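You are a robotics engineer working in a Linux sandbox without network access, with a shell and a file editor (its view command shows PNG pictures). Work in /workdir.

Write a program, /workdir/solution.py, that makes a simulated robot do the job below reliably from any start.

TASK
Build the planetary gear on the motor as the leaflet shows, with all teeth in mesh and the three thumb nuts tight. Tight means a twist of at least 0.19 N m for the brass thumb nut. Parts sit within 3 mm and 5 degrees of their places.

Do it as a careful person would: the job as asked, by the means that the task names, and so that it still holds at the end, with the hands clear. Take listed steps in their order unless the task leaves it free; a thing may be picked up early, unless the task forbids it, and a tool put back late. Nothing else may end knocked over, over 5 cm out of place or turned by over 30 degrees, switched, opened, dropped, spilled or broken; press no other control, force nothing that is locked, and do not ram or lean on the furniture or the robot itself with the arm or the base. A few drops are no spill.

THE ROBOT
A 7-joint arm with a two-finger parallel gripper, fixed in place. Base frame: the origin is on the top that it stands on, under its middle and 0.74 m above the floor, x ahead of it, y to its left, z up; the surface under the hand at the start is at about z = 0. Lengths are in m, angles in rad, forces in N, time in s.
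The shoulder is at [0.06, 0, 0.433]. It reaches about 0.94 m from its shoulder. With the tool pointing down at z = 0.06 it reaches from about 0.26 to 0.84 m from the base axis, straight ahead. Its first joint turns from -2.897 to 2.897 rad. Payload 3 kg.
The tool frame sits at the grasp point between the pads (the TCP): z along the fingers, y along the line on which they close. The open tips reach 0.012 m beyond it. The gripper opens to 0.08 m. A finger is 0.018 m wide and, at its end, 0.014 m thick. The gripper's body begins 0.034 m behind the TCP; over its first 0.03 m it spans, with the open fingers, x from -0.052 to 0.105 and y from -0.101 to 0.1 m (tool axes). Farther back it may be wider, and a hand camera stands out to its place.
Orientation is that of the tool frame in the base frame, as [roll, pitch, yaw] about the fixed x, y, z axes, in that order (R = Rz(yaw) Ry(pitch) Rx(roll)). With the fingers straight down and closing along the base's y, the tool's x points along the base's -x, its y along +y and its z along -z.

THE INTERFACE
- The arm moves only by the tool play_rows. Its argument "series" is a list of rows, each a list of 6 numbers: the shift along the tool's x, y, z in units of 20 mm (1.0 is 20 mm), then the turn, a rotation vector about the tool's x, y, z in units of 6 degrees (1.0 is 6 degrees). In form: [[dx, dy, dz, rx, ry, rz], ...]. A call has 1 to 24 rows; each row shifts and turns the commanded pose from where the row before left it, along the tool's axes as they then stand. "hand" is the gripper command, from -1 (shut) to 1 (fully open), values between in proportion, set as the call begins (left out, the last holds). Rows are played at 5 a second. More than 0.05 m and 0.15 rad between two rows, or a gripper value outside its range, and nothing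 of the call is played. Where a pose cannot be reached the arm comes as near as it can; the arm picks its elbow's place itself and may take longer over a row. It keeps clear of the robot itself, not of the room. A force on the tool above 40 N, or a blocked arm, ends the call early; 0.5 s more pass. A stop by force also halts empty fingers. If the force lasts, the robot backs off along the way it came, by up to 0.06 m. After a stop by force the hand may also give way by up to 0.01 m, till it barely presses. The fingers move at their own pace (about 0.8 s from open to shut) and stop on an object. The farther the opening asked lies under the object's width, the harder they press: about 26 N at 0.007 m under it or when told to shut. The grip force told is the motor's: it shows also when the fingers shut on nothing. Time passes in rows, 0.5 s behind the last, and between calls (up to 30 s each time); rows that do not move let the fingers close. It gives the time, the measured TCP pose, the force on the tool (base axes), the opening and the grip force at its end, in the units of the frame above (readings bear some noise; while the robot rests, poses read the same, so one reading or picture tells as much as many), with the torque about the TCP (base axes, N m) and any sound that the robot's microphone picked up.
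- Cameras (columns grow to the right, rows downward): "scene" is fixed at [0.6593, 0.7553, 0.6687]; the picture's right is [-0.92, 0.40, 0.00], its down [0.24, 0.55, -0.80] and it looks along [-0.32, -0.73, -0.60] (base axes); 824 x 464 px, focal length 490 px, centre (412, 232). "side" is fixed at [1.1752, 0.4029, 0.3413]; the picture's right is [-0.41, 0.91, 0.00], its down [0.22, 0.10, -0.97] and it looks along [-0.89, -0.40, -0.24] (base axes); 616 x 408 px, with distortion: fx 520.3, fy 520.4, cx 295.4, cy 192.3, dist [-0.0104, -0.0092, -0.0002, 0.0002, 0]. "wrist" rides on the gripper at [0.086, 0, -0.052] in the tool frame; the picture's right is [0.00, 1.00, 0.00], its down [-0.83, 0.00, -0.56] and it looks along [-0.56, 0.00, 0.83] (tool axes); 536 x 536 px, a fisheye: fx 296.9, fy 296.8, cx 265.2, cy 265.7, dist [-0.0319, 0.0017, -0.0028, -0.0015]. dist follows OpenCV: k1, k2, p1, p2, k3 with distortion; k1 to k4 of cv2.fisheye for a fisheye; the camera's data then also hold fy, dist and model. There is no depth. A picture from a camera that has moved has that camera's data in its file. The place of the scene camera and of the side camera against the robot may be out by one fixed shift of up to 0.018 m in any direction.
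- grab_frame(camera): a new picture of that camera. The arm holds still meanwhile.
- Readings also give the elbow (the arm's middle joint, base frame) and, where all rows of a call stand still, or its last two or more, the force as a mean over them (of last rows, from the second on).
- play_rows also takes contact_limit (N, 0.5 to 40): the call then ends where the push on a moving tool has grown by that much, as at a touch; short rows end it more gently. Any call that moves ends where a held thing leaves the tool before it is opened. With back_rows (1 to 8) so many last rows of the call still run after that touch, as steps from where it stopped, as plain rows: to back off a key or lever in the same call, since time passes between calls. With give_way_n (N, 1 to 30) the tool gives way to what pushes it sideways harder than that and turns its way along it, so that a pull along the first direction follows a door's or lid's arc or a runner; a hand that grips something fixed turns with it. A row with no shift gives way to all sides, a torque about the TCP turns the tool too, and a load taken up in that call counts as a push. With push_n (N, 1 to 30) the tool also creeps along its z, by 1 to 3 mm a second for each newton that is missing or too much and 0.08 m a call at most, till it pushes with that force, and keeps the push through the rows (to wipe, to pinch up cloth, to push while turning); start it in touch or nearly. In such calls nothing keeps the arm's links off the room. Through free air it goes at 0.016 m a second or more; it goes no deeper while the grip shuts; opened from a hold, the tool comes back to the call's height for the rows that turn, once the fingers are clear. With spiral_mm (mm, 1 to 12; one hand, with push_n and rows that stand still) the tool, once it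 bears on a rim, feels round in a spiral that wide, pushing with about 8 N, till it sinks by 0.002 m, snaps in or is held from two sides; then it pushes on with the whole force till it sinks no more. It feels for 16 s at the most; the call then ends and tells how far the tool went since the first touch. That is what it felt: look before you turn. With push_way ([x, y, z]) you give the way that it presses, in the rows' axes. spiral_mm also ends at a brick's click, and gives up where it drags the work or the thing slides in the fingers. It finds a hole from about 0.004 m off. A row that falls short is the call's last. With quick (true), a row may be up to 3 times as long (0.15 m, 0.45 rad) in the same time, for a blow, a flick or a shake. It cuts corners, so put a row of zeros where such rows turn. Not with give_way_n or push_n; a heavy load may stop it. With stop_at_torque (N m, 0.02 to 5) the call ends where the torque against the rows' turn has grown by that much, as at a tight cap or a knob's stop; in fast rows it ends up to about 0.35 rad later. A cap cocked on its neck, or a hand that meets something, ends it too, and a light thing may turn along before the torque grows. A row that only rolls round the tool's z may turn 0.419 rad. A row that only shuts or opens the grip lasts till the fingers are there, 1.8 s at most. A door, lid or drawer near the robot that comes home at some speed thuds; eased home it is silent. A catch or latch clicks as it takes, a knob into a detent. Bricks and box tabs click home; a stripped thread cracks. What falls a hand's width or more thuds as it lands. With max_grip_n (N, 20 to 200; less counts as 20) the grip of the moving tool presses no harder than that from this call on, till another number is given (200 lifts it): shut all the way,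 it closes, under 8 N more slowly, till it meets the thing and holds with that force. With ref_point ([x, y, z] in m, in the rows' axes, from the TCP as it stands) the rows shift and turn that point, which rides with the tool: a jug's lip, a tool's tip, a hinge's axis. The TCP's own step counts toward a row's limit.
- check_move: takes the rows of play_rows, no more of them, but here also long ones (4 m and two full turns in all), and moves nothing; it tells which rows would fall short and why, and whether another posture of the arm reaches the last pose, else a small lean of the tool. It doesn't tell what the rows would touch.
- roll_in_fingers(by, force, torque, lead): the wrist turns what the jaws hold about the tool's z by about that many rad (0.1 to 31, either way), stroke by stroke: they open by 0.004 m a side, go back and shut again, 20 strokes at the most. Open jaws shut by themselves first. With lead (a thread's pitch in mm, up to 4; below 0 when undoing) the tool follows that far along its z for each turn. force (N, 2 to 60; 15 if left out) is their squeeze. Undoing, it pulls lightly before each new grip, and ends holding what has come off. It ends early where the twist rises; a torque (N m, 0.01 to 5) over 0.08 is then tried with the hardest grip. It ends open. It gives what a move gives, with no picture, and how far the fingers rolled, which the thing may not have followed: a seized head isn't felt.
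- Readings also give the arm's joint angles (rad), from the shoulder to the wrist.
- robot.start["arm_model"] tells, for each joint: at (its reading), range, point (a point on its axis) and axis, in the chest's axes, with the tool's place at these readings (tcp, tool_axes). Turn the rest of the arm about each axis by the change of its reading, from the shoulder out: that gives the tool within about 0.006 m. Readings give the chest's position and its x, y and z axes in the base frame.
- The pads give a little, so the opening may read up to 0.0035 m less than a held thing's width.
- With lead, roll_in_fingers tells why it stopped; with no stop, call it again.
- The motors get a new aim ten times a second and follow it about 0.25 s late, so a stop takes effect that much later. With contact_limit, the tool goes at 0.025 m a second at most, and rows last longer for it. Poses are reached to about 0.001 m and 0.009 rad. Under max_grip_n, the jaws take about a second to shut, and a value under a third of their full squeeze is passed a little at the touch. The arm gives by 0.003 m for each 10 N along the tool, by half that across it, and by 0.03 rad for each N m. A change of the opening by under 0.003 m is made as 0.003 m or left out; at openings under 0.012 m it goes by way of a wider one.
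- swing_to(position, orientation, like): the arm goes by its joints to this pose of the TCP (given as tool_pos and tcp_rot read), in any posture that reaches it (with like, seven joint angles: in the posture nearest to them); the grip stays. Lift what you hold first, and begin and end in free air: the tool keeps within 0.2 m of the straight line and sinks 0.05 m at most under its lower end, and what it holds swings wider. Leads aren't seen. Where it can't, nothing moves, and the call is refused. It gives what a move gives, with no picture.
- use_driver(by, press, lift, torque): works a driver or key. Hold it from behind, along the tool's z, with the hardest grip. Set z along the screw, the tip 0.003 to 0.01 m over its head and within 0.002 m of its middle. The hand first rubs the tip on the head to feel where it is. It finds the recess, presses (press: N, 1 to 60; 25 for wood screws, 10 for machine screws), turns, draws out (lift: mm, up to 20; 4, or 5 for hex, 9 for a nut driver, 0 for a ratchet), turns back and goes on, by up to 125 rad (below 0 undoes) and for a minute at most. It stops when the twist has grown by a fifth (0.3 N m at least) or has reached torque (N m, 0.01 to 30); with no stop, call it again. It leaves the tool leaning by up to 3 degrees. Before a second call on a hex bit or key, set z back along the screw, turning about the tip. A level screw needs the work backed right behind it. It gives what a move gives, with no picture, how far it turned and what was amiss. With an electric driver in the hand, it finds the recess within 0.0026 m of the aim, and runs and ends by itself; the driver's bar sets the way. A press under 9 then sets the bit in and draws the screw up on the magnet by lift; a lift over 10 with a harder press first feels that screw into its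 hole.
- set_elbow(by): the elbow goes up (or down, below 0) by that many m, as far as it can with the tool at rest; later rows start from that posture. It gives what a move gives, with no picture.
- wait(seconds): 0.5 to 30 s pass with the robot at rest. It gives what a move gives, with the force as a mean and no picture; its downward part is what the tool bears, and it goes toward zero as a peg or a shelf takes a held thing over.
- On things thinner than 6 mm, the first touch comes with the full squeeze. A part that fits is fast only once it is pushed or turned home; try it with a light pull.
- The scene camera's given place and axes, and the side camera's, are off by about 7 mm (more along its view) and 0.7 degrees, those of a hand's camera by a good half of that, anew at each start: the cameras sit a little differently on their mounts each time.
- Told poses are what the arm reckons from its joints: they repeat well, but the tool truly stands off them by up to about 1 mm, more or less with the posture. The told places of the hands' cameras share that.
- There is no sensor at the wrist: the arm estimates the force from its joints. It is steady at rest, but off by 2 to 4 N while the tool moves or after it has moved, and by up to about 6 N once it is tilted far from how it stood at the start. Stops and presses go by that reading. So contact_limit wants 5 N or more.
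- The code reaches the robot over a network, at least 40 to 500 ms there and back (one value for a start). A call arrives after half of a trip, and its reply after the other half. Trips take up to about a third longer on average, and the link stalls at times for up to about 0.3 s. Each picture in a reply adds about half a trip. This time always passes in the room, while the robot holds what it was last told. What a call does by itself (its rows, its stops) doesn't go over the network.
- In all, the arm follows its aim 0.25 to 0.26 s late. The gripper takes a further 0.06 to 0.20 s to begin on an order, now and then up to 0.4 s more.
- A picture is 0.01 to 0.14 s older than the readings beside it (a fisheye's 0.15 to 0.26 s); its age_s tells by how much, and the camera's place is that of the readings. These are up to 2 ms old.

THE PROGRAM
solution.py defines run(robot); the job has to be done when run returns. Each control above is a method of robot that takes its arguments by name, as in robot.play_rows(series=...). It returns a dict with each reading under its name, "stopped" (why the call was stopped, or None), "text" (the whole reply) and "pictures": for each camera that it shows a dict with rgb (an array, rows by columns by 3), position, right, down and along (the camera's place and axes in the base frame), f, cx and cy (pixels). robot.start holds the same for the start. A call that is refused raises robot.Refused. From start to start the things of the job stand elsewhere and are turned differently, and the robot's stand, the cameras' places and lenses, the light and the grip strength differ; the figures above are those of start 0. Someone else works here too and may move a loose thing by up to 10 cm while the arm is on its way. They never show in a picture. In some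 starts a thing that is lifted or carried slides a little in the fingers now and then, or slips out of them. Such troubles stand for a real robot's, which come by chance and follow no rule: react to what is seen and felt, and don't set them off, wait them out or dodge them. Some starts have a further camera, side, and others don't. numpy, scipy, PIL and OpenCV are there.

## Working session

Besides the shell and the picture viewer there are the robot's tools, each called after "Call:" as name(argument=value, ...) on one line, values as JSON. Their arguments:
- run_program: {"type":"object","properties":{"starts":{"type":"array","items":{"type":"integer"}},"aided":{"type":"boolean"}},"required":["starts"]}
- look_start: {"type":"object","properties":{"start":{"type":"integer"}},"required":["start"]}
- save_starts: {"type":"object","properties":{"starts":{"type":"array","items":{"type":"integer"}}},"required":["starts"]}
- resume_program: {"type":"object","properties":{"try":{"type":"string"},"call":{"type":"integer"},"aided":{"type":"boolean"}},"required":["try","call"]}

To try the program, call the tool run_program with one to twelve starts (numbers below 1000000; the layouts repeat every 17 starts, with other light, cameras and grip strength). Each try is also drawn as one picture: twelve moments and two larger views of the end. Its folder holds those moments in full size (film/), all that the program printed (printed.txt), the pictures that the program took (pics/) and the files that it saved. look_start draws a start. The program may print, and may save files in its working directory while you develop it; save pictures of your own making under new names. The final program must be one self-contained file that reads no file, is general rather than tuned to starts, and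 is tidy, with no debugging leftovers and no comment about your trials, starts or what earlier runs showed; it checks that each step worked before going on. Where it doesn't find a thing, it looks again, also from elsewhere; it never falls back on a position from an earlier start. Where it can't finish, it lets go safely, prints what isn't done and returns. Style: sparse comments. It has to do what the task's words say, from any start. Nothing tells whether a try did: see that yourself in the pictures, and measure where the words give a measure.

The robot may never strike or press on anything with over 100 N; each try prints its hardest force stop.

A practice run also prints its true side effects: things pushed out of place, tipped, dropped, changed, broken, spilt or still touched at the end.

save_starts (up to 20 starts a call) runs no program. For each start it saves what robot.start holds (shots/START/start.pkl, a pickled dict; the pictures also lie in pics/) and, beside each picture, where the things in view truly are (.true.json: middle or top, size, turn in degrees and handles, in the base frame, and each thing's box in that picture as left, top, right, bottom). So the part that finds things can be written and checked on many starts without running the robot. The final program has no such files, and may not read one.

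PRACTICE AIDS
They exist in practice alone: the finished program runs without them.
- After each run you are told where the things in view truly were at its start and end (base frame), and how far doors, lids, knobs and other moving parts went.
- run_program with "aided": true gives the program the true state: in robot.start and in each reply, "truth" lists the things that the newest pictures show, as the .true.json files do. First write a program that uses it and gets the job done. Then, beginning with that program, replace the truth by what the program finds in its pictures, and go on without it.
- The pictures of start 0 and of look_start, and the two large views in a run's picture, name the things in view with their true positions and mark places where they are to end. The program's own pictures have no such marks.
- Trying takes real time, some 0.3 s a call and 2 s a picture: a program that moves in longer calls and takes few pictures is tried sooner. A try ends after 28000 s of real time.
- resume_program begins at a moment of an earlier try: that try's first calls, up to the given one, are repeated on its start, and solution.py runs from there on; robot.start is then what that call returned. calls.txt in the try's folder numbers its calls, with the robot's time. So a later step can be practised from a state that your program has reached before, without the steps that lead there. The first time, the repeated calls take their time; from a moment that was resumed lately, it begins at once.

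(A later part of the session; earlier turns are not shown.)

```bash
cd /workdir && ls -la . src dev && wc -l src/*.py && cat src/a_geom.py src/d_arm.py
```

```text
.:
total 100
drwxr-xr-x  9 agent agent  4096 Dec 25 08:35 .
drwxr-xr-x 22 root  root   4096 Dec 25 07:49 ..
drwxr-xr-x  2 agent agent  4096 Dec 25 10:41 __pycache__
drwxr-xr-x  2 agent agent  4096 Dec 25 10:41 dev
drwxr-xr-x  2 agent agent  4096 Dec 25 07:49 pics
drwxr-xr-x 32 agent agent  4096 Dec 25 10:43 runs
drwxr-xr-x 36 agent agent  4096 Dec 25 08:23 shots
-rw-r--r--  1 agent agent 62633 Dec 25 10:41 solution.py
drwxr-xr-x  2 agent agent  4096 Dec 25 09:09 src
drwxr-xr-x  3 agent agent  4096 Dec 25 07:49 start0

dev:
total 9988
drwxr-xr-x 2 agent agent    4096 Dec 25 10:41 .
drwxr-xr-x 9 agent agent    4096 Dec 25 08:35 ..
-rw-r--r-- 1 agent agent  849744 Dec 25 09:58 a.png
-rw-r--r-- 1 agent agent  878152 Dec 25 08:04 b.png
-rwxr-xr-x 1 agent agent     199 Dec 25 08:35 build.sh
-rw-r--r-- 1 agent agent    1533 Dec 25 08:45 cal9.pkl
-rw-r--r-- 1 agent agent    2354 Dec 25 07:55 cam.py
-rw-r--r-- 1 agent agent     881 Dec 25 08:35 e1.py
-rw-r--r-- 1 agent agent     591 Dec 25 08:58 e2.py
-rw-r--r-- 1 agent agent    2310 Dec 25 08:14 exp1.py
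-rw-r--r-- 1 agent agent     216 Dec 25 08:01 h0.npy
-rw-r--r-- 1 agent agent     264 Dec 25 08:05 h1.npy
-rw-r--r-- 1 agent agent    1661 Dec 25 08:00 jig0.py
-rw-r--r-- 1 agent agent    3886 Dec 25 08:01 jig1.py
-rw-r--r-- 1 agent agent    3934 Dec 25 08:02 jig2.py
-rw-r--r-- 1 agent agent    2429 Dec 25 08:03 jig3.py
-rw-r--r-- 1 agent agent    3169 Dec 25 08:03 jig4.py
-rwxr-xr-x 1 agent agent     419 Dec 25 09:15 lg.sh
-rw-r--r-- 1 agent agent    1606 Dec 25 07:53 lib0.py
-rw-r--r-- 1 agent agent    3462 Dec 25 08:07 lib1.py
-rw-r--r-- 1 agent agent     950 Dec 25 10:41 names.py
-rw-r--r-- 1 agent agent     392 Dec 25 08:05 off.npy
-rw-r--r-- 1 agent agent    1122 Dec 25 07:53 ov.py
-rw-r--r-- 1 agent agent 3023108 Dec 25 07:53 ov0.png
-rw-r--r-- 1 agent agent 2939462 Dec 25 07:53 ov1.png
-rw-r--r-- 1 agent agent 2407203 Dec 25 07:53 ov2.png
-rw-r--r-- 1 agent agent    2477 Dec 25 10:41 rec.py
-rw-r--r-- 1 agent agent     516 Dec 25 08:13 show.py
-rw-r--r-- 1 agent agent    1506 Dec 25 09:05 t.py
-rw-r--r-- 1 agent agent     815 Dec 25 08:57 t2.py
-rw-r--r-- 1 agent agent    1272 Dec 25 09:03 t3.py
-rw-r--r-- 1 agent agent    3546 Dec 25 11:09 util.py
-rw-r--r-- 1 agent agent    6032 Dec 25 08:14 vis1.py

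src:
total 84
drwxr-xr-x 2 agent agent  4096 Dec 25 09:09 .
drwxr-xr-x 9 agent agent  4096 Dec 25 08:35 ..
-rw-r--r-- 1 agent agent  3845 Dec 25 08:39 a_geom.py
-rw-r--r-- 1 agent agent   718 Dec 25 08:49 b_colour.py
-rw-r--r-- 1 agent agent  3356 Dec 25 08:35 b_edges.py
-rw-r--r-- 1 agent agent  4115 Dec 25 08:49 c_motor.py
-rw-r--r-- 1 agent agent  6498 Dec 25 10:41 d_arm.py
-rw-r--r-- 1 agent agent  7536 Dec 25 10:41 e_room.py
-rw-r--r-- 1 agent agent  5191 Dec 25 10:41 f_parts.py
-rw-r--r-- 1 agent agent  7024 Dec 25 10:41 g_plan.py
-rw-r--r-- 1 agent agent  7820 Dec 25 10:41 h_bench.py
-rw-r--r-- 1 agent agent 14053 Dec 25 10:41 i_job.py
  116 src/a_geom.py
   23 src/b_colour.py
   70 src/b_edges.py
   85 src/c_motor.py
  160 src/d_arm.py
  152 src/e_room.py
  108 src/f_parts.py
  156 src/g_plan.py
  165 src/h_bench.py
  307 src/i_job.py
 1342 total
"""Builds the planetary gear on the motor: bushes, sun, planets, ring, retainer, thumb nuts."""
import copy

import cv2
import numpy as np
from scipy.spatial.transform import Rotation

TAU = 2 * np.pi
UP = np.array([0.0, 0.0, 1.0])
CAMERA_PLACE = np.array([0.0864, 0.0, -0.0523])
CAMERA_AXES = np.array([[0, 1, 0], [-0.82658, 0, -0.56282], [-0.56282, 0, 0.82658]]).T


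def turn(v):
    return Rotation.from_rotvec(v).as_matrix()


def rotvec(R):
    return Rotation.from_matrix(R).as_rotvec()


def unit(a):
    a = np.asarray(a, float)
    return np.stack([np.cos(a), np.sin(a), 0 * a], -1)


def heading(v):
    return np.arctan2(v[..., 1], v[..., 0])


def wrap(a, period=TAU):
    return (a + period / 2) % period - period / 2


def flat(v):
    return np.linalg.norm(np.asarray(v)[..., :2], axis=-1)


def at(p, z):
    return np.array([p[0], p[1], z])


def ramp(v, a, b):
    return np.clip((v - a) / (b - a), 0, 1)


def down(yaw):
    """Fingers straight down, with the camera's side of the hand towards yaw."""
    c, s = np.cos(yaw), np.sin(yaw)
    return np.array([[c, s, 0], [s, -c, 0], [0, 0, -1.0]])


class Cam:
    def __init__(self, pic):
        self.rgb = pic['rgb']
        self.p = np.array(pic['position'], float)
        u, _, v = np.linalg.svd(np.array([pic['right'], pic['down'], pic['along']], float).T)
        self.R = u @ v
        self.f = np.array([pic['f'], pic.get('fy', pic['f'])])
        self.c = np.array([pic['cx'], pic['cy']])
        self.fisheye = pic.get('model') == 'fisheye'
        self.k = np.array(pic.get('dist', [0] * 5), float)
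        self.tool = None

    def prepare(self, top):
        gain = np.ones(3) if top is None else np.array([85, 105, 93]) / top
        self.img = np.minimum(self.rgb * gain, 255 * gain.min()).astype(np.float32)
        self.chroma = self.img @ np.float32([-0.7, 1, -0.3])

    def mounted(self, mount, shift=0.0):
        """This wrist picture with the camera's true seat on the hand: a shift and a turn in its own axes."""
        p, R = self.tool
        cam = copy.copy(self)
        cam.p = p + R @ (CAMERA_PLACE + CAMERA_AXES @ mount[:3]) + shift
        cam.R = R @ CAMERA_AXES @ turn(mount[3:])
        return cam

    def proj(self, P):
        Q = (np.asarray(P, float) - self.p) @ self.R
        k = self.k
        if self.fisheye:
            r = flat(Q) + 1e-12
            t = np.arctan2(r, Q[..., 2])
            t2 = np.minimum(t * t, 2.0)
            gain = t * (1 + t2 * (k[0] + t2 * (k[1] + t2 * (k[2] + t2 * k[3])))) / r
        else:
            z = np.maximum(Q[..., 2], 1e-3)
            r2 = np.minimum((flat(Q) / z) ** 2, 1.5)
            gain = (1 + r2 * (k[0] + r2 * (k[1] + r2 * k[4]))) / z
        return Q[..., :2] * gain[..., None] * self.f + self.c

    def ray(self, uv):
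        m = (np.asarray(uv, float) - self.c) / self.f
        k = self.k
        r = t = flat(m) + 1e-12
        for _ in range(10):
            t2 = t * t
            t = r / (1 + t2 * (k[0] + t2 * (k[1] + t2 * (k[2] + t2 * k[3] if self.fisheye else k[4]))))
        if not self.fisheye:
            t = np.arctan(t)
        return np.concatenate([m * (np.sin(t) / r)[..., None], np.cos(t)[..., None]], -1) @ self.R.T

    def hit(self, uv, z):
        d = self.ray(uv)
        return self.p + d * ((z - self.p[2]) / np.minimum(d[..., 2], -1e-3))[..., None]

    def sample(self, image, P, outside=0, how=cv2.INTER_LINEAR):
        uv = np.clip(self.proj(P), -99, 9999).astype(np.float32)
        return cv2.remap(image, uv[..., 0], uv[..., 1], how, borderValue=outside)


def plane(centre, z, half, res):
    """Points of a level square, as a picture with x to the right and y upward."""
    a = np.arange(-int(half / res), int(half / res) + 1) * res
    x, y = np.meshgrid(centre[0] + a, centre[1] - a)
    return np.stack([x, y, np.full_like(x, z)], -1)


GRIP_FORCE = 42


class Trouble(Exception):
    """The job cannot go on."""


class Slipped(Exception):
    """The part has left the fingers."""


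def between(a, b, t):
    return a[0] + (b[0] - a[0]) * t, a[1] @ turn(rotvec(a[1].T @ b[1]) * t)


def apart(a, b):
    return np.linalg.norm(b[0] - a[0]), np.linalg.norm(rotvec(a[1].T @ b[1]))


class Chain:
    """The arm's kinematics."""

    def __init__(self, start):
        model, chest = start['arm_model'], np.array(start['chest position'])
        self.zero = np.array(model['at'])
        self.low, self.high = np.array(model['range']).T + [[0.03], [-0.03]]
        self.low[6] += 0.2
        self.high[6] -= 0.2
        self.points = np.array(model['point']) + chest
        self.axes = np.array(model['axis']) / np.linalg.norm(model['axis'], axis=1)[:, None]
        self.skew = np.array([np.cross(np.eye(3), a) for a in self.axes])
        self.tcp = np.array(model['tcp']) + chest
        self.tool = Rotation.from_matrix(np.array(model['tool_axes']).T).as_matrix()
        self.shoulder = self.points[0]

    def pose(self, q):
        d = (q - self.zero)[:, None, None]
        steps = np.eye(3) + np.sin(d) * self.skew + (1 - np.cos(d)) * (self.skew @ self.skew)
        R, t, points, axes = np.eye(3), np.zeros(3), [], []
        for S, p, a in zip(steps, self.points, self.axes):
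            points.append(R @ p + t)
            axes.append(R @ a)
            R, t = R @ S, t + R @ (p - S @ p)
        return R @ self.tcp + t, R @ self.tool, np.array(points), np.array(axes)

    def joints(self, p, R):
        """Joint angles for a pose, elbow up, or None. Near the base the wrist has to turn aside."""
        azimuth, reach = heading(p - self.shoulder), flat(p - self.shoulder)
        bend = np.interp(reach, (0.25, 0.5, 0.8), (2.9, 2.3, 1.0))
        for twist in (0, 1, -1) if reach < 0.4 else (0,):
            roll = wrap(azimuth + TAU * 3 / 8 - heading(R[:, 1]) - twist) - TAU / 8
            q = self.near(p, R, np.array([azimuth + 0.3 * twist, 0.6, 0, bend, twist, np.pi - 0.6 - bend, roll]))
            if q is not None:
                return q
        return None

    def near(self, p, R, q):
        q = np.clip(q, self.low, self.high)
        for _ in range(30):
            now, B, points, axes = self.pose(q)
            error = np.r_[p - now, 0.3 * rotvec(R @ B.T)]
            if np.linalg.norm(error) < 2e-4:
                return q
            ease = np.array([1, 1, 0.2, 1, 0.7, 1, 1])
            for _ in range(2):
                J = np.r_[np.cross(axes, now - points).T, 0.3 * axes.T] * ease
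                step = ease * (J.T @ np.linalg.solve(J @ J.T + 1e-5 * np.eye(6), error))
                stuck = (q <= self.low) & (step < 0) | (q >= self.high) & (step > 0)
                if not stuck.any():
                    break
                ease = ease * ~stuck
            q = np.clip(q + step * min(1, 0.4 / (abs(step).max() + 1e-9)), self.low, self.high)
        return None


class Arm:
    """Moves to poses in the base frame; aim is the commanded pose, p and R the measured one."""

    def __init__(self, robot):
        self.robot = robot
        self.chain = Chain(robot.start)
        self.held = self.top = None
        self.mount = np.zeros(6)
        self.read(robot.start)
        self.aim = self.p, self.R

    def read(self, reply):
        self.p = np.array(reply['tool_pos'])
        self.R = Rotation.from_euler('xyz', reply['tcp_rot']).as_matrix()
        self.q = np.array(reply['joint angles'])
        self.width = reply['gripper_width']
        self.force, self.torque = np.array(reply['ft_force']), np.array(reply['torque'])
        if reply.get('stopped'):
            self.aim = self.p, self.R
        if self.held and self.width < self.held.width - 0.004:
            held, self.held = self.held, None
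            raise Slipped(held.pose((self.p, self.R)))
        return reply.get('stopped')

    def follow(self, poses, step=0.04, angle=0.14, rest=1, width=None, **options):
        """Straight lines through the poses. Returns why the arm stopped early, or None."""
        way = [self.aim]
        for pose in poses:
            start = way[-1]
            n = int(max(1, *np.ceil(np.divide(apart(start, pose), (step, angle)))))
            way += [between(start, pose, (k + 1) / n) for k in range(n)]
        way += way[-1:] * rest
        if width is not None:
            options['hand'] = float(np.clip(width / 0.04 - 1, -1, 1))
        for i in range(0, len(way) - 1, 24):
            leg = way[i:i + 25]
            rows = [np.r_[a[1].T @ (b[0] - a[0]) / 0.02, rotvec(a[1].T @ b[1]) / np.radians(6)].tolist()
                    for a, b in zip(leg, leg[1:])]
            self.aim = leg[-1]
            stopped = self.read(self.robot.play_rows(series=rows, **options))
            if stopped and "row's line" in stopped:
                line = [between(a, b, t) for a, b in zip(leg, leg[1:]) for t in np.linspace(0, 1, 9)]
                self.aim = min(line, key=lambda pose: np.linalg.norm(pose[0] - self.p))
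            if stopped:
                return stopped
        return None

    def go(self, p, R=None, **options):
        return self.follow([(np.array(p, float), self.aim[1] if R is None else R)], **options)

    def feel(self, **options):
        """Presses on along the tool, feeling round for the hole."""
        self.follow([], rest=2, **options)
        self.aim = self.p, self.R

    def shut(self):
        self.follow([], rest=3, width=0.0, max_grip_n=GRIP_FORCE)

    def open(self, width):
        self.held = None
        for _ in range(4):
            self.follow([], rest=3, width=width)
            if abs(self.width - width) < 0.0032:
                return
        raise Trouble('the fingers do not open')

    def swing(self, p, R, q):
        orientation = Rotation.from_matrix(R).as_euler('xyz').tolist()
        try:
            reply = self.robot.swing_to(position=p.tolist(), orientation=orientation, like=q.tolist())
        except self.robot.Refused as refusal:
            return str(refusal) or 'refused'
        self.aim = p, R
        return self.read(reply)

    def look(self):
        cam = Cam(self.robot.grab_frame(camera='wrist')['pictures']['wrist'])
        top, share = top_colour(cam.rgb)
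        if self.top is None or share > 0.3:
            self.top = top
        cam.prepare(self.top)
        cam.tool, cam.width = (self.p, cam.R @ CAMERA_AXES.T), self.width
        return cam.mounted(self.mount)
```

```bash
cd /workdir && cat src/e_room.py src/g_plan.py src/h_bench.py
```

```text
HEIGHT = dict(bush=0.019, sun=0.018, planet=0.018, ring=0.018, retainer=0.010, nut=0.014)
RADIUS = dict(bush=0.006, sun=0.0173, planet=0.0173, ring=0.056, retainer=0.056, nut=0.0125)
COUNT = dict(bush=3, sun=1, planet=3, ring=1, retainer=1, nut=3)
STAND = np.array([-0.21, -0.135, 0.06]), np.array([0.14, 0.21, 0.10])
LEAFLET_HALF, LEAFLET_TOP, LEAFLET_LEAN = 0.21, 0.265, 0.468


class Part:
    def __init__(self, kind, p, yaw=None, weight=1.0):
        self.kind, self.p, self.yaw, self.weight = kind, at(p, 0.0), yaw, weight
        self.tries = 0


def box_gap(P, low, high):
    out = np.maximum(low - P, P - high)
    return np.linalg.norm(np.maximum(out, 0), axis=-1) + np.minimum(out.max(-1), 0)


def drum_gap(P, centre, radius, top):
    a, b = flat(P - centre) - radius, P[..., 2] - top
    return np.hypot(np.maximum(a, 0), np.maximum(b, 0)) + np.minimum(np.maximum(a, b), 0)


def spot_leaflet(cams, around):
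    """The middle of the leaflet's lower edge and the way it leans, with a score."""
    res = 0.004
    P = plane(around, 0.0, 0.7, res)
    paper, green, views = np.zeros((3,) + P.shape[:2], np.float32)
    for cam in cams:
        soft = cv2.GaussianBlur(cam.img, (0, 0), 1.0)
        seen = in_sight(cam, P)
        paper += seen * cam.sample(greyness(soft) * ramp(soft.mean(2), 90, 130), P)
        green += seen * cam.sample(greenness(soft), P)
        views += seen
    both = np.dstack([paper, green]) / np.maximum(views, 1)[..., None]
    n, span = len(P) // 2, int(2 * LEAFLET_HALF / res)
    best = (-1.0, None, 0.0)
    for back in np.radians(np.arange(0, 360, 1.5)):
        M = cv2.getRotationMatrix2D((n, n), -np.degrees(back), 1)
        turned = cv2.warpAffine(both, M, both.shape[:2])
        edge = np.roll(turned[..., 0], -1, 1) * np.roll(turned[..., 1], 1, 1)
        score = 2 * cv2.blur(edge, (1, span)) - 1.5 * cv2.blur(edge, (1, span * 3 // 2))
        _, value, _, (j, i) = cv2.minMaxLoc(score[n - 70:n + 71, n + 20:n + 100])
        if value > best[0]:
            best = (value, at(around, 0) + res * ((j + 18) * unit(back) + (70 - i) * unit(back + TAU / 4)), back)
    return best


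class Room:
    """What stands on the top, and how far points are from it."""

    def __init__(self, motor, motor_yaw, leaflet, leaflet_back):
        self.motor, self.motor_axes = motor, turn(motor_yaw * UP)
        self.leaflet, self.leaflet_axes = leaflet, turn(leaflet_back * UP)
        self.parts = []

    def leaflet_gap(self, P):
        Q = (P - self.leaflet) @ self.leaflet_axes
        front = Q[..., 2] * np.sin(LEAFLET_LEAN) - Q[..., 0] * np.cos(LEAFLET_LEAN)
        sheet = np.maximum(np.maximum(front, abs(Q[..., 1]) - LEAFLET_HALF - 0.01), Q[..., 2] - LEAFLET_TOP)
        return np.minimum(sheet, 0.2 - Q[..., 0])

    def motor_gap(self, P):
        base = box_gap((P - self.motor) @ self.motor_axes, np.array([-BASE, -BASE, -1]), np.array([BASE, BASE, 0.01]))
        return np.minimum.reduce([base, drum_gap(P, self.motor, 0.06, 0.101), drum_gap(P, self.motor, 0.043, 0.117)])

    def stand_gap(self, P):
        return np.minimum(box_gap(P, *STAND), drum_gap(P, np.array([-0.035, 0.035, 0]), 0.125, 0.1))

    def hides(self, cam, P):
        """Whether the motor, the leaflet or the robot's stand lies before or at these points."""
        hidden = np.zeros(P.shape[:-1], bool)
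        for z in (0.0, 0.02, 0.045, 0.07, 0.1):
            Q = P + (cam.p - P) * (np.maximum(z - P[..., 2], 0) / (cam.p[2] - P[..., 2]))[..., None]
            hidden |= (self.motor_gap(Q) < 0.002) | (self.leaflet_gap(Q) < 0.004) | (self.stand_gap(Q) < 0.004)
        return hidden


def kind_of(pixels, width, length, hollow):
    a, b, light = (np.median(v) for v in tints(pixels))
    if b - a > 0.25:
        return 'retainer' if 0.075 < width < 0.115 and length < 0.135 else None
    if width > 0.095:
        return 'ring' if hollow and length < 0.15 and light < np.log(100) and abs(a - b) < 0.25 else None
    if width > 0.044 or length > width + 0.036 or length < 0.009:
        return None
    if a > 0.33:
        return 'sun' if width > 0.026 and b < -0.2 else None
    if a - b > 0.2 or light > np.log(150) and width < 0.029:
        return 'bush' if width < 0.0205 else 'nut' if width < 0.034 else None
    return 'planet' if width > 0.028 and np.percentile(pixels.mean(1), 80) > 95 else None


def spot_parts(cam, room, around, half):
    """The loose parts in one picture: patches amid the green, told apart by size and colour."""
    res = 0.002 if half > 0.2 else 0.001
    P = plane(around, 0.009, half, res)
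    coarse = P[1::3, 1::3]
    seen = in_sight(cam, coarse) & ~room.hides(cam, coarse) & (flat(coarse - cam.p) < 1.9 * cam.p[2])
    seen = cv2.resize(seen.astype(np.uint8), P.shape[:2], interpolation=cv2.INTER_NEAREST) > 0
    image = cam.sample(cv2.GaussianBlur(cam.img, (0, 0), 0.7), P)
    a, b, _ = tints(image)
    green = greenness(image)
    other = seen & (green < 0.4)
    parts = []
    for mask in (other, other & (a - b > 0.2), other & (a - b < 0.2)):
        count, labels, boxes, _ = cv2.connectedComponentsWithStats(mask.astype(np.uint8))
        for k in range(1, count):
            left, top, wide, high, area = boxes[k]
            if area * res ** 2 < 7e-5 or max(wide, high) * res > 0.16:
                continue
            i, j = np.nonzero(labels[top:top + high, left:left + wide] == k)
            i, j = i + top, j + left
            hull = cv2.convexHull(np.c_[j, i].astype(np.int32))
            width, length = sorted((np.array(cv2.minAreaRect(hull)[1]) + 0.5) * res)
            m = cv2.moments(hull)
            middle = np.array([m['m10'], m['m01']]) / max(m['m00'], 1e-9)
            spokes = hull[:, 0] - middle
            rim = np.int32(middle + spokes * (1 + 0.006 / res / (flat(spokes)[:, None] + 1e-6)) + 0.5)
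            if m['m00'] < 1 or rim.min() < 0 or rim.max() >= len(P):
                continue
            kind = kind_of(image[i, j], width, length, area < 0.7 * m['m00'])
            amid = (green * seen)[rim[:, 1], rim[:, 0]].mean()
            p = P[0, 0] + res * np.array([middle[0], -middle[1], 0])
            if kind and amid > 0.55 and all(flat(p - s.p) > RADIUS[s.kind] or s.kind == 'ring' != kind for s in parts):
                parts.append(Part(kind, p, weight=amid ** 3 / np.linalg.norm(cam.p - p) ** 2))
    return parts


def gone(cam, room, part):
    """Whether the picture shows bare top where a part was."""
    radius = dict(ring=0.051, retainer=0.008).get(part.kind, 0.6 * RADIUS[part.kind])
    P = (part.p + HEIGHT[part.kind] / 2 * UP + radius * unit(np.arange(16) * TAU / 16))[None]
    if not in_sight(cam, P).all() or room.hides(cam, P).any() or flat(cam.p - part.p) > 1.5 * cam.p[2]:
        return False
    return greenness(cam.sample(cv2.GaussianBlur(cam.img, (0, 0), 0.7), P)).mean() > 0.9


def merged(sightings):
    """One part for each place where several pictures agree, the best supported first."""
    groups = []
    for part in sorted(sightings, key=lambda s: -s.weight):
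        group = next((g for g in groups if flat(g[0].p - part.p) < 0.018), None)
        groups.append([part]) if group is None else group.append(part)
    parts = []
    for group in groups:
        kind = max(COUNT, key=lambda k: sum(s.weight for s in group if s.kind == k))
        weights = np.array([s.weight * (s.kind == kind) for s in group])
        parts.append(Part(kind, weights @ [s.p for s in group] / weights.sum(), weight=weights.sum()))
    return sorted(parts, key=lambda s: -s.weight)


TIP = 0.0123
WALL = 0.0493
GRIP_WIDTH = dict(bush=0.012, sun=0.0346, planet=0.0336, ring=0.0139, retainer=0.022, nut=0.025)
GRIP_HEIGHT = dict(bush=0.020, sun=0.021, planet=0.019, ring=0.016, retainer=0.0142, nut=0.0155)
HOVER = (0.17, 0.24, 0.33)


def lattice(xs, ys, zs):
    return np.stack(np.meshgrid(xs, ys, zs), -1).reshape(-1, 3)


def hoops(radius, heights, n=20):
    return np.vstack([radius * unit(np.arange(n) * TAU / n) + z * UP for z in heights])


ACROSS = np.linspace(-0.103, 0.103, 21)
BODY = np.vstack([lattice([-0.022, 0, 0.022], ACROSS, [-0.035]), lattice([-0.025, 0.025], ACROSS, [-0.05]),
                  lattice([-0.028, 0.028], ACROSS, [-0.066]), lattice([-0.032, 0.032], ACROSS[::2], [-0.088, -0.11]),
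                  lattice([-0.053, -0.04], [-0.018, 0, 0.018], [-0.046, -0.065, -0.085]),
                  lattice([0.08, 0.1], [-0.014, 0.014], [-0.05]), lattice([0.113], [-0.014, 0.014], [-0.068, -0.088]),
                  lattice([0.045, 0.065], [0], [-0.07]),
                  hoops(0.085, (-0.125, -0.15)), hoops(0.06, (-0.18, -0.22, -0.26, -0.3), 12)])


def fingers(width):
    side = np.vstack([lattice([-0.009, 0, 0.009], width / 2 + np.array([0, 0.007, 0.014]), [TIP, 0.0]),
                      lattice([-0.011, 0.011], width / 2 + np.array([0.005, 0.028]), [-0.012, -0.03])])
    return np.vstack([side, side * [1, -1, 1]])


def shell(kind):
    """Points on a part, from the middle of its top face."""
    rim = RIMS[kind][0][0]
    rim = rim[::len(rim) // 24]
    return np.vstack([rim, rim - HEIGHT[kind] * UP])


def part_gap(part, P):
    gap = drum_gap(P, part.p, RADIUS[part.kind], HEIGHT[part.kind])
    if part.kind == 'retainer' and part.yaw is not None:
        low, high = np.array([0, -0.011, -1]), np.array([0.056, 0.011, HEIGHT['retainer']])
        gap = np.min([box_gap((P - part.p) @ turn((part.yaw + k * TAU / 3) * UP), low, high) for k in range(3)], 0)
    return gap


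class Planner:
    """Finds ways and grips that keep the arm, the hand and its load clear of the room."""

    def __init__(self, chain, room):
        self.chain, self.room = chain, room

    def room_for(self, pose, width, load=None, skip=None):
        """The least gap beyond the safety margins; below 0 the pose is not clear."""
        (p, R), room = pose, self.room
        body, tips = p + BODY @ R.T, p + fingers(width) @ R.T
        P = np.vstack([body, tips])
        gaps = [body[:, 2].min() - 0.004, room.motor_gap(P).min() - 0.004,
                room.leaflet_gap(P).min() - 0.008, room.stand_gap(P).min() - 0.004]
        low = P[P[:, 2] < 0.03]
        if load is not None:
            Q = p + load @ R.T
            gaps += [room.motor_gap(Q).min() - 0.002, room.leaflet_gap(Q).min(), room.stand_gap(Q).min()]
            low = np.vstack([low, Q[Q[:, 2] < 0.03]])
        if len(low):
            gaps += [part_gap(s, low).min() - 0.003 for s in room.parts if s is not skip and flat(s.p - p) < 0.25]
        return min(gaps)

    def arm_room(self, q):
        _, _, points, _ = self.chain.pose(q)
        P = points[4] + np.outer(np.linspace(0, 1, 6), points[3] - points[4])
        return self.room.leaflet_gap(P).min() - 0.085

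    def line(self, a, b, q, *hand, **options):
        """The joints at the end of a clear straight line from a to b, or None."""
        n = int(np.divide(apart(a, b), (0.015, 0.12)).max()) + 1
        floor = min(0.0, self.room_for(a, *hand, **options) - 0.0005)
        poses = [between(a, b, k / n) for k in range(1, n + 1)]
        if any(self.room_for(pose, *hand, **options) < floor for pose in poses):
            return None
        for pose in poses[(n - 1) % 3::3]:
            q = self.chain.near(*pose, q)
            if q is None or self.arm_room(q) < 0:
                return None
        return q

    def way_up(self, pose, q, height, *hand, **options):
        """A clear way from a pose to free air: its poses, and the joints at its end. None if there is none."""
        p, R = pose
        if p[2] > height - 0.012:
            return [pose], q
        outward = unit(heading(p - self.chain.shoulder))
        ways = [UP, -R[:, 2] / abs(R[2, 2]), UP + 0.6 * outward, UP + 1.2 * outward,
                UP - 0.5 * self.room.leaflet_axes[:, 0], UP - 0.5 * outward]
        for first in ways[:2] if R[2, 2] > -0.999 else ways[:1]:
            middle = p + first * max(0.045 - p[2], 0.0), R
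            q1 = self.line(pose, middle, q, *hand, **options)
            for way in ways if q1 is not None else ():
                top = middle[0] + way * (height - middle[0][2]), R
                q2 = self.line(middle, top, q1, *hand, **options)
                if q2 is not None and self.room_for(top, *hand, **options) > 0.02:
                    return [pose, middle, top], q2
        return None

    def swing_clear(self, q0, q1, *hand):
        for t in np.linspace(0, 1, 4 + int(abs(q1 - q0).max() / 0.2)):
            q = q0 + (q1 - q0) * t
            pose = self.chain.pose(q)[:2]
            if self.room_for(pose, *hand) < 0.018 or self.arm_room(q) < 0 or pose[0][2] < 0.14:
                return False
        return True

    def reach(self, pose, *hand, **options):
        """The joints for a clear pose that can be come at from free air, or None."""
        if self.room_for(pose, *hand, **options) < 0:
            return None
        q = self.chain.joints(*pose)
        if q is None or self.arm_room(q) < 0 or self.way_up(pose, q, HOVER[0], *hand, **options) is None:
            return None
        return q


class Grip:
    """A way to hold a part: the tool's yaw and lean and the TCP's place, all from the part's own axes.
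    A grip that is not final serves only to bring the part to a better place."""

    def __init__(self, kind, yaw, lean, offset, final=True):
        self.kind, self.final = kind, final and lean == 0
        self.R = down(yaw) @ turn([0, lean, 0])
        self.offset = at(offset, max(GRIP_HEIGHT[kind], 0.0018 + TIP * np.cos(lean) + 0.009 * abs(np.sin(lean))))
        self.offset[:2] -= 0.004 * self.R[:2, 2]

    def pose(self, p, yaw):
        A = turn(yaw * UP)
        return at(p, 0.0) + A @ self.offset, A @ self.R

    def load(self):
        return (shell(self.kind) + HEIGHT[self.kind] * UP - self.offset) @ self.R


def grips(kind, lean):
    if kind == 'ring':
        return [Grip(kind, yaw, lean, (WALL, 0)) for yaw in (TAU / 4, -TAU / 4)]
    if kind == 'retainer':
        return [Grip(kind, yaw, lean, (r, 0), r < 0.03) for r in (0.02, 0.045) for yaw in (np.pi, 0)]
    if kind == 'sun':
        # Set off towards one pin, the fingers pass the bushes on the other two.
        return [Grip(kind, k * TAU / 12, lean, (1, 0, -1, 0)[k % 4] * 0.003 * unit(k * TAU / 12), k % 2 == 0)
                for k in range(12)]
    return [Grip(kind, TAU / 24 if kind == 'planet' else 0, lean, (0, 0))]


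def like_yaws(kind, yaw):
    """The turns under which a part is the same."""
    return [yaw] if kind == 'sun' else yaw + np.arange(0, TAU - 1e-6, PERIOD[kind])


LEANS = (0, -0.15, 0.15, -0.3, 0.3, -0.4, 0.4, -0.5, 0.5, -0.58, 0.6, 0.75)
PLAY = 0.012


class Held:
    """A part in the fingers, in the tool's axes."""

    def __init__(self, kind, x, tool, width=None):
        p, R = tool
        self.kind, self.width = kind, width
        self.p, self.A = R.T @ (x[:3] - p), R.T @ attitude(x)
        self.load = self.p + shell(kind) @ self.A.T

    def pose(self, tool):
        p, R = tool
        A = R @ self.A
        return np.r_[p + R @ self.p, heading(A[:, 0]), -A[1, 2], A[0, 2]]

    def tool(self, p, z, yaw):
        """The tool pose that holds the part level, with its underside at z."""
        R = turn(yaw * UP) @ self.A.T
        return at(p, z + HEIGHT[self.kind]) - R @ self.p, R


class Bench:
    """Looks the top over, and moves about on it."""

    def __init__(self, robot):
        self.robot, self.arm = robot, Arm(robot)
        self.room = self.plan = self.centre = self.pins = None
        self.overviews = []

    def travel(self, pose, skip=None):
        """Brings the tool to a clear pose. Returns whether it got there."""
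        arm, plan = self.arm, self.plan
        hand = arm.width, arm.held.load if arm.held else None
        q = arm.chain.joints(*pose)
        if q is None:
            return False
        if np.linalg.norm(pose[0] - arm.p) < 0.15:
            end = plan.line(arm.aim, pose, arm.q, *hand, skip=skip)
            if end is not None and abs(end - q).max() < 0.3 and abs(end - arm.q).max() < 0.8:
                return not arm.follow([pose], step=0.02) and self.arrived()
        for height in HOVER:
            up = plan.way_up(arm.aim, arm.q, height, *hand, skip=skip)
            over = up and plan.way_up(pose, q, height, *hand, skip=skip)
            if not over or not (plan.swing_clear(up[1], over[1], *hand) or height == HOVER[-1]):
                continue
            if len(up[0]) > 1 and arm.follow(up[0][1:], step=0.03, rest=0):
                return False
            if arm.held:
                arc = [arm.chain.pose(k)[:2] for k in np.linspace(arm.q, over[1], 8)[1:-1]]
                arm.follow(arc + over[0][-1:], step=0.025, rest=0)
            if not arm.swing(*over[0][-1], over[1]):
                return not arm.follow(over[0][-2::-1], step=0.03) and self.arrived()
        return False

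    def arrived(self):
        return np.less(apart((self.arm.p, self.arm.R), self.arm.aim), (0.003, 0.03)).all()

    def view(self, pose):
        """A picture from this pose, if it is clear and within reach."""
        if self.plan.reach(pose, self.arm.width) is not None and self.travel(pose):
            return self.arm.look()
        return None

    def find_motor(self):
        arm = self.arm
        scene = Cam(self.robot.start['pictures']['scene'])
        scene.prepare(top_colour(scene.rgb)[0])
        _, centre, _ = spot_motor(scene)
        arm.follow([(at(arm.p, max(arm.p[2], 0.35)), arm.R), (at(centre, 0.35), arm.R)], rest=0)
        cams = []
        for yaw in np.radians([90, 180, 270, 360]):
            pose = at(centre, 0.35), down(heading(centre - arm.chain.shoulder) + yaw)
            q = arm.chain.joints(*pose)
            if q is not None and not (arm.swing(*pose, q) or arm.follow([])):
                cams.append(arm.look())
        for cam in cams:
            cam.prepare(arm.top)
        score, centre, yaw = max((spot_motor(cam, centre, 0.25) for cam in cams), key=lambda found: found[0])
        dbg('motor', score, centre, yaw)
        return cams, centre, yaw

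    def survey(self):
        arm = self.arm
        cams, centre, yaw = self.find_motor()
        centre, yaw, _, arm.mount, share = calibrate(cams, centre, yaw, None, arm.mount, (8, 5, 3, 2))
        score, leaflet, back = spot_leaflet([cam.mounted(arm.mount) for cam in cams], centre)
        dbg('high', centre, yaw, share, 'leaflet', score, leaflet, back)
        self.room = Room(centre, yaw, leaflet, back)
        self.plan = Planner(arm.chain, self.room)
        ahead = heading(centre - arm.chain.shoulder)
        aside = [(at(centre + 0.16 * unit(ahead + s * 1.3), 0.34), down(ahead + np.pi + s * 0.9)) for s in (1, -1)]
        cams += filter(None, map(self.view, aside))
        near = [(at(centre - 0.015 * unit(a), 0.15), down(a)) for a in ahead + np.radians(np.arange(360, 89, -45))]
        close = list(filter(None, map(self.view, near)))
        centre, yaw, _, arm.mount, _ = calibrate(cams + close, centre, yaw, None, arm.mount, (6, 3))
        pin = spot_pins([cam.mounted(arm.mount) for cam in close], centre)
        centre, yaw, pin, arm.mount, share = calibrate(cams + close, centre, yaw, pin, arm.mount, (3, 2, 1.5))
        pins = pin + np.arange(3) * TAU / 3
        self.pins = np.roll(pins, -np.argmin(abs(wrap(pins - yaw, TAU / 4))))
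        self.room.motor = self.centre = centre
        dbg('close', len(close), centre, np.degrees(yaw), np.degrees(self.pins), arm.mount, share)
        self.overviews = [cam.mounted(arm.mount) for cam in cams]
        self.chart(self.overviews, centre, 0.62)

    def chart(self, cams, around, half):
        """Brings the list of loose parts up to date with what these pictures show."""
        room = self.room
        found = merged([part for cam in cams for part in spot_parts(cam, room, around, half)])
        room.parts = [s for s in room.parts if not any(gone(cam, room, s) for cam in cams)]
        for part in found:
            if all(flat(part.p - s.p) > 0.018 for s in room.parts):
                room.parts.append(part)
                dbg('new', part.kind, part.p[:2], round(part.weight))

    def view_poses(self, p, low):
        """Poses from which the camera looks down on p, the steepest first."""
        ahead = heading(p - self.arm.chain.shoulder)
        yaws = ahead + np.pi + np.radians([0, 30, -30, 60, -60, 90, -90, 120, -120, 150, -150, 180])
        for height, slant, lean in ((low, 0.25, 0), (low, 0.6, 0), (low + 0.06, 0.3, 0), (low + 0.06, 0.7, 0),
                                    (low + 0.06, 0.5, 0.3), (low + 0.14, 0.5, 0), (low + 0.14, 0.8, 0.3)):
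            for yaw in yaws:
                R = down(yaw) @ turn([0, lean, 0])
                eye = at(p, height) + height * np.tan(slant) * unit(yaw)
                sight = np.linspace(eye, at(p, 0.02), 12)
                if self.room.motor_gap(sight).min() > 0.012 and self.room.leaflet_gap(sight).min() > 0.012:
                    yield eye - R @ CAMERA_PLACE, R

    def views(self, p, low, count):
        """Pictures of p from different sides."""
        sides = []
        for pose in self.view_poses(p, low):
            if all(flat(pose[1][:, 0] - side) > 1.2 for side in sides):
                cam = self.view(pose)
                if cam:
                    yield cam
                    sides.append(pose[1][:, 0])
                if len(sides) == count:
                    return

    def look_round(self, p):
        self.chart(list(self.views(p, 0.28, 2)), p, 0.3)

    def inspect(self, part):
        """Looks at a part from above and notes its place and turn. Returns whether it is there."""
        kind, cams = part.kind, []
        for cam in self.views(part.p, 0.17 if RADIUS[kind] > 0.03 else 0.115, 3):
            self.chart([cam], part.p, 0.13)
            if part not in self.room.parts:
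                return False
            x, share = locate(kind, cam, part.p, HEIGHT[kind], 0.014)
            dbg('inspect', kind, part.p[:2], x, share)
            if share > 0.5:
                cams.append(cam)
                part.p, part.yaw, clear = at(x, 0.0), x[3], 1.0
                if kind == 'sun':
                    part.yaw, clear = flat_side(cams, x)
                    dbg('flat', np.degrees(part.yaw), clear)
                if clear > 0.1:
                    break
        return bool(cams)
```

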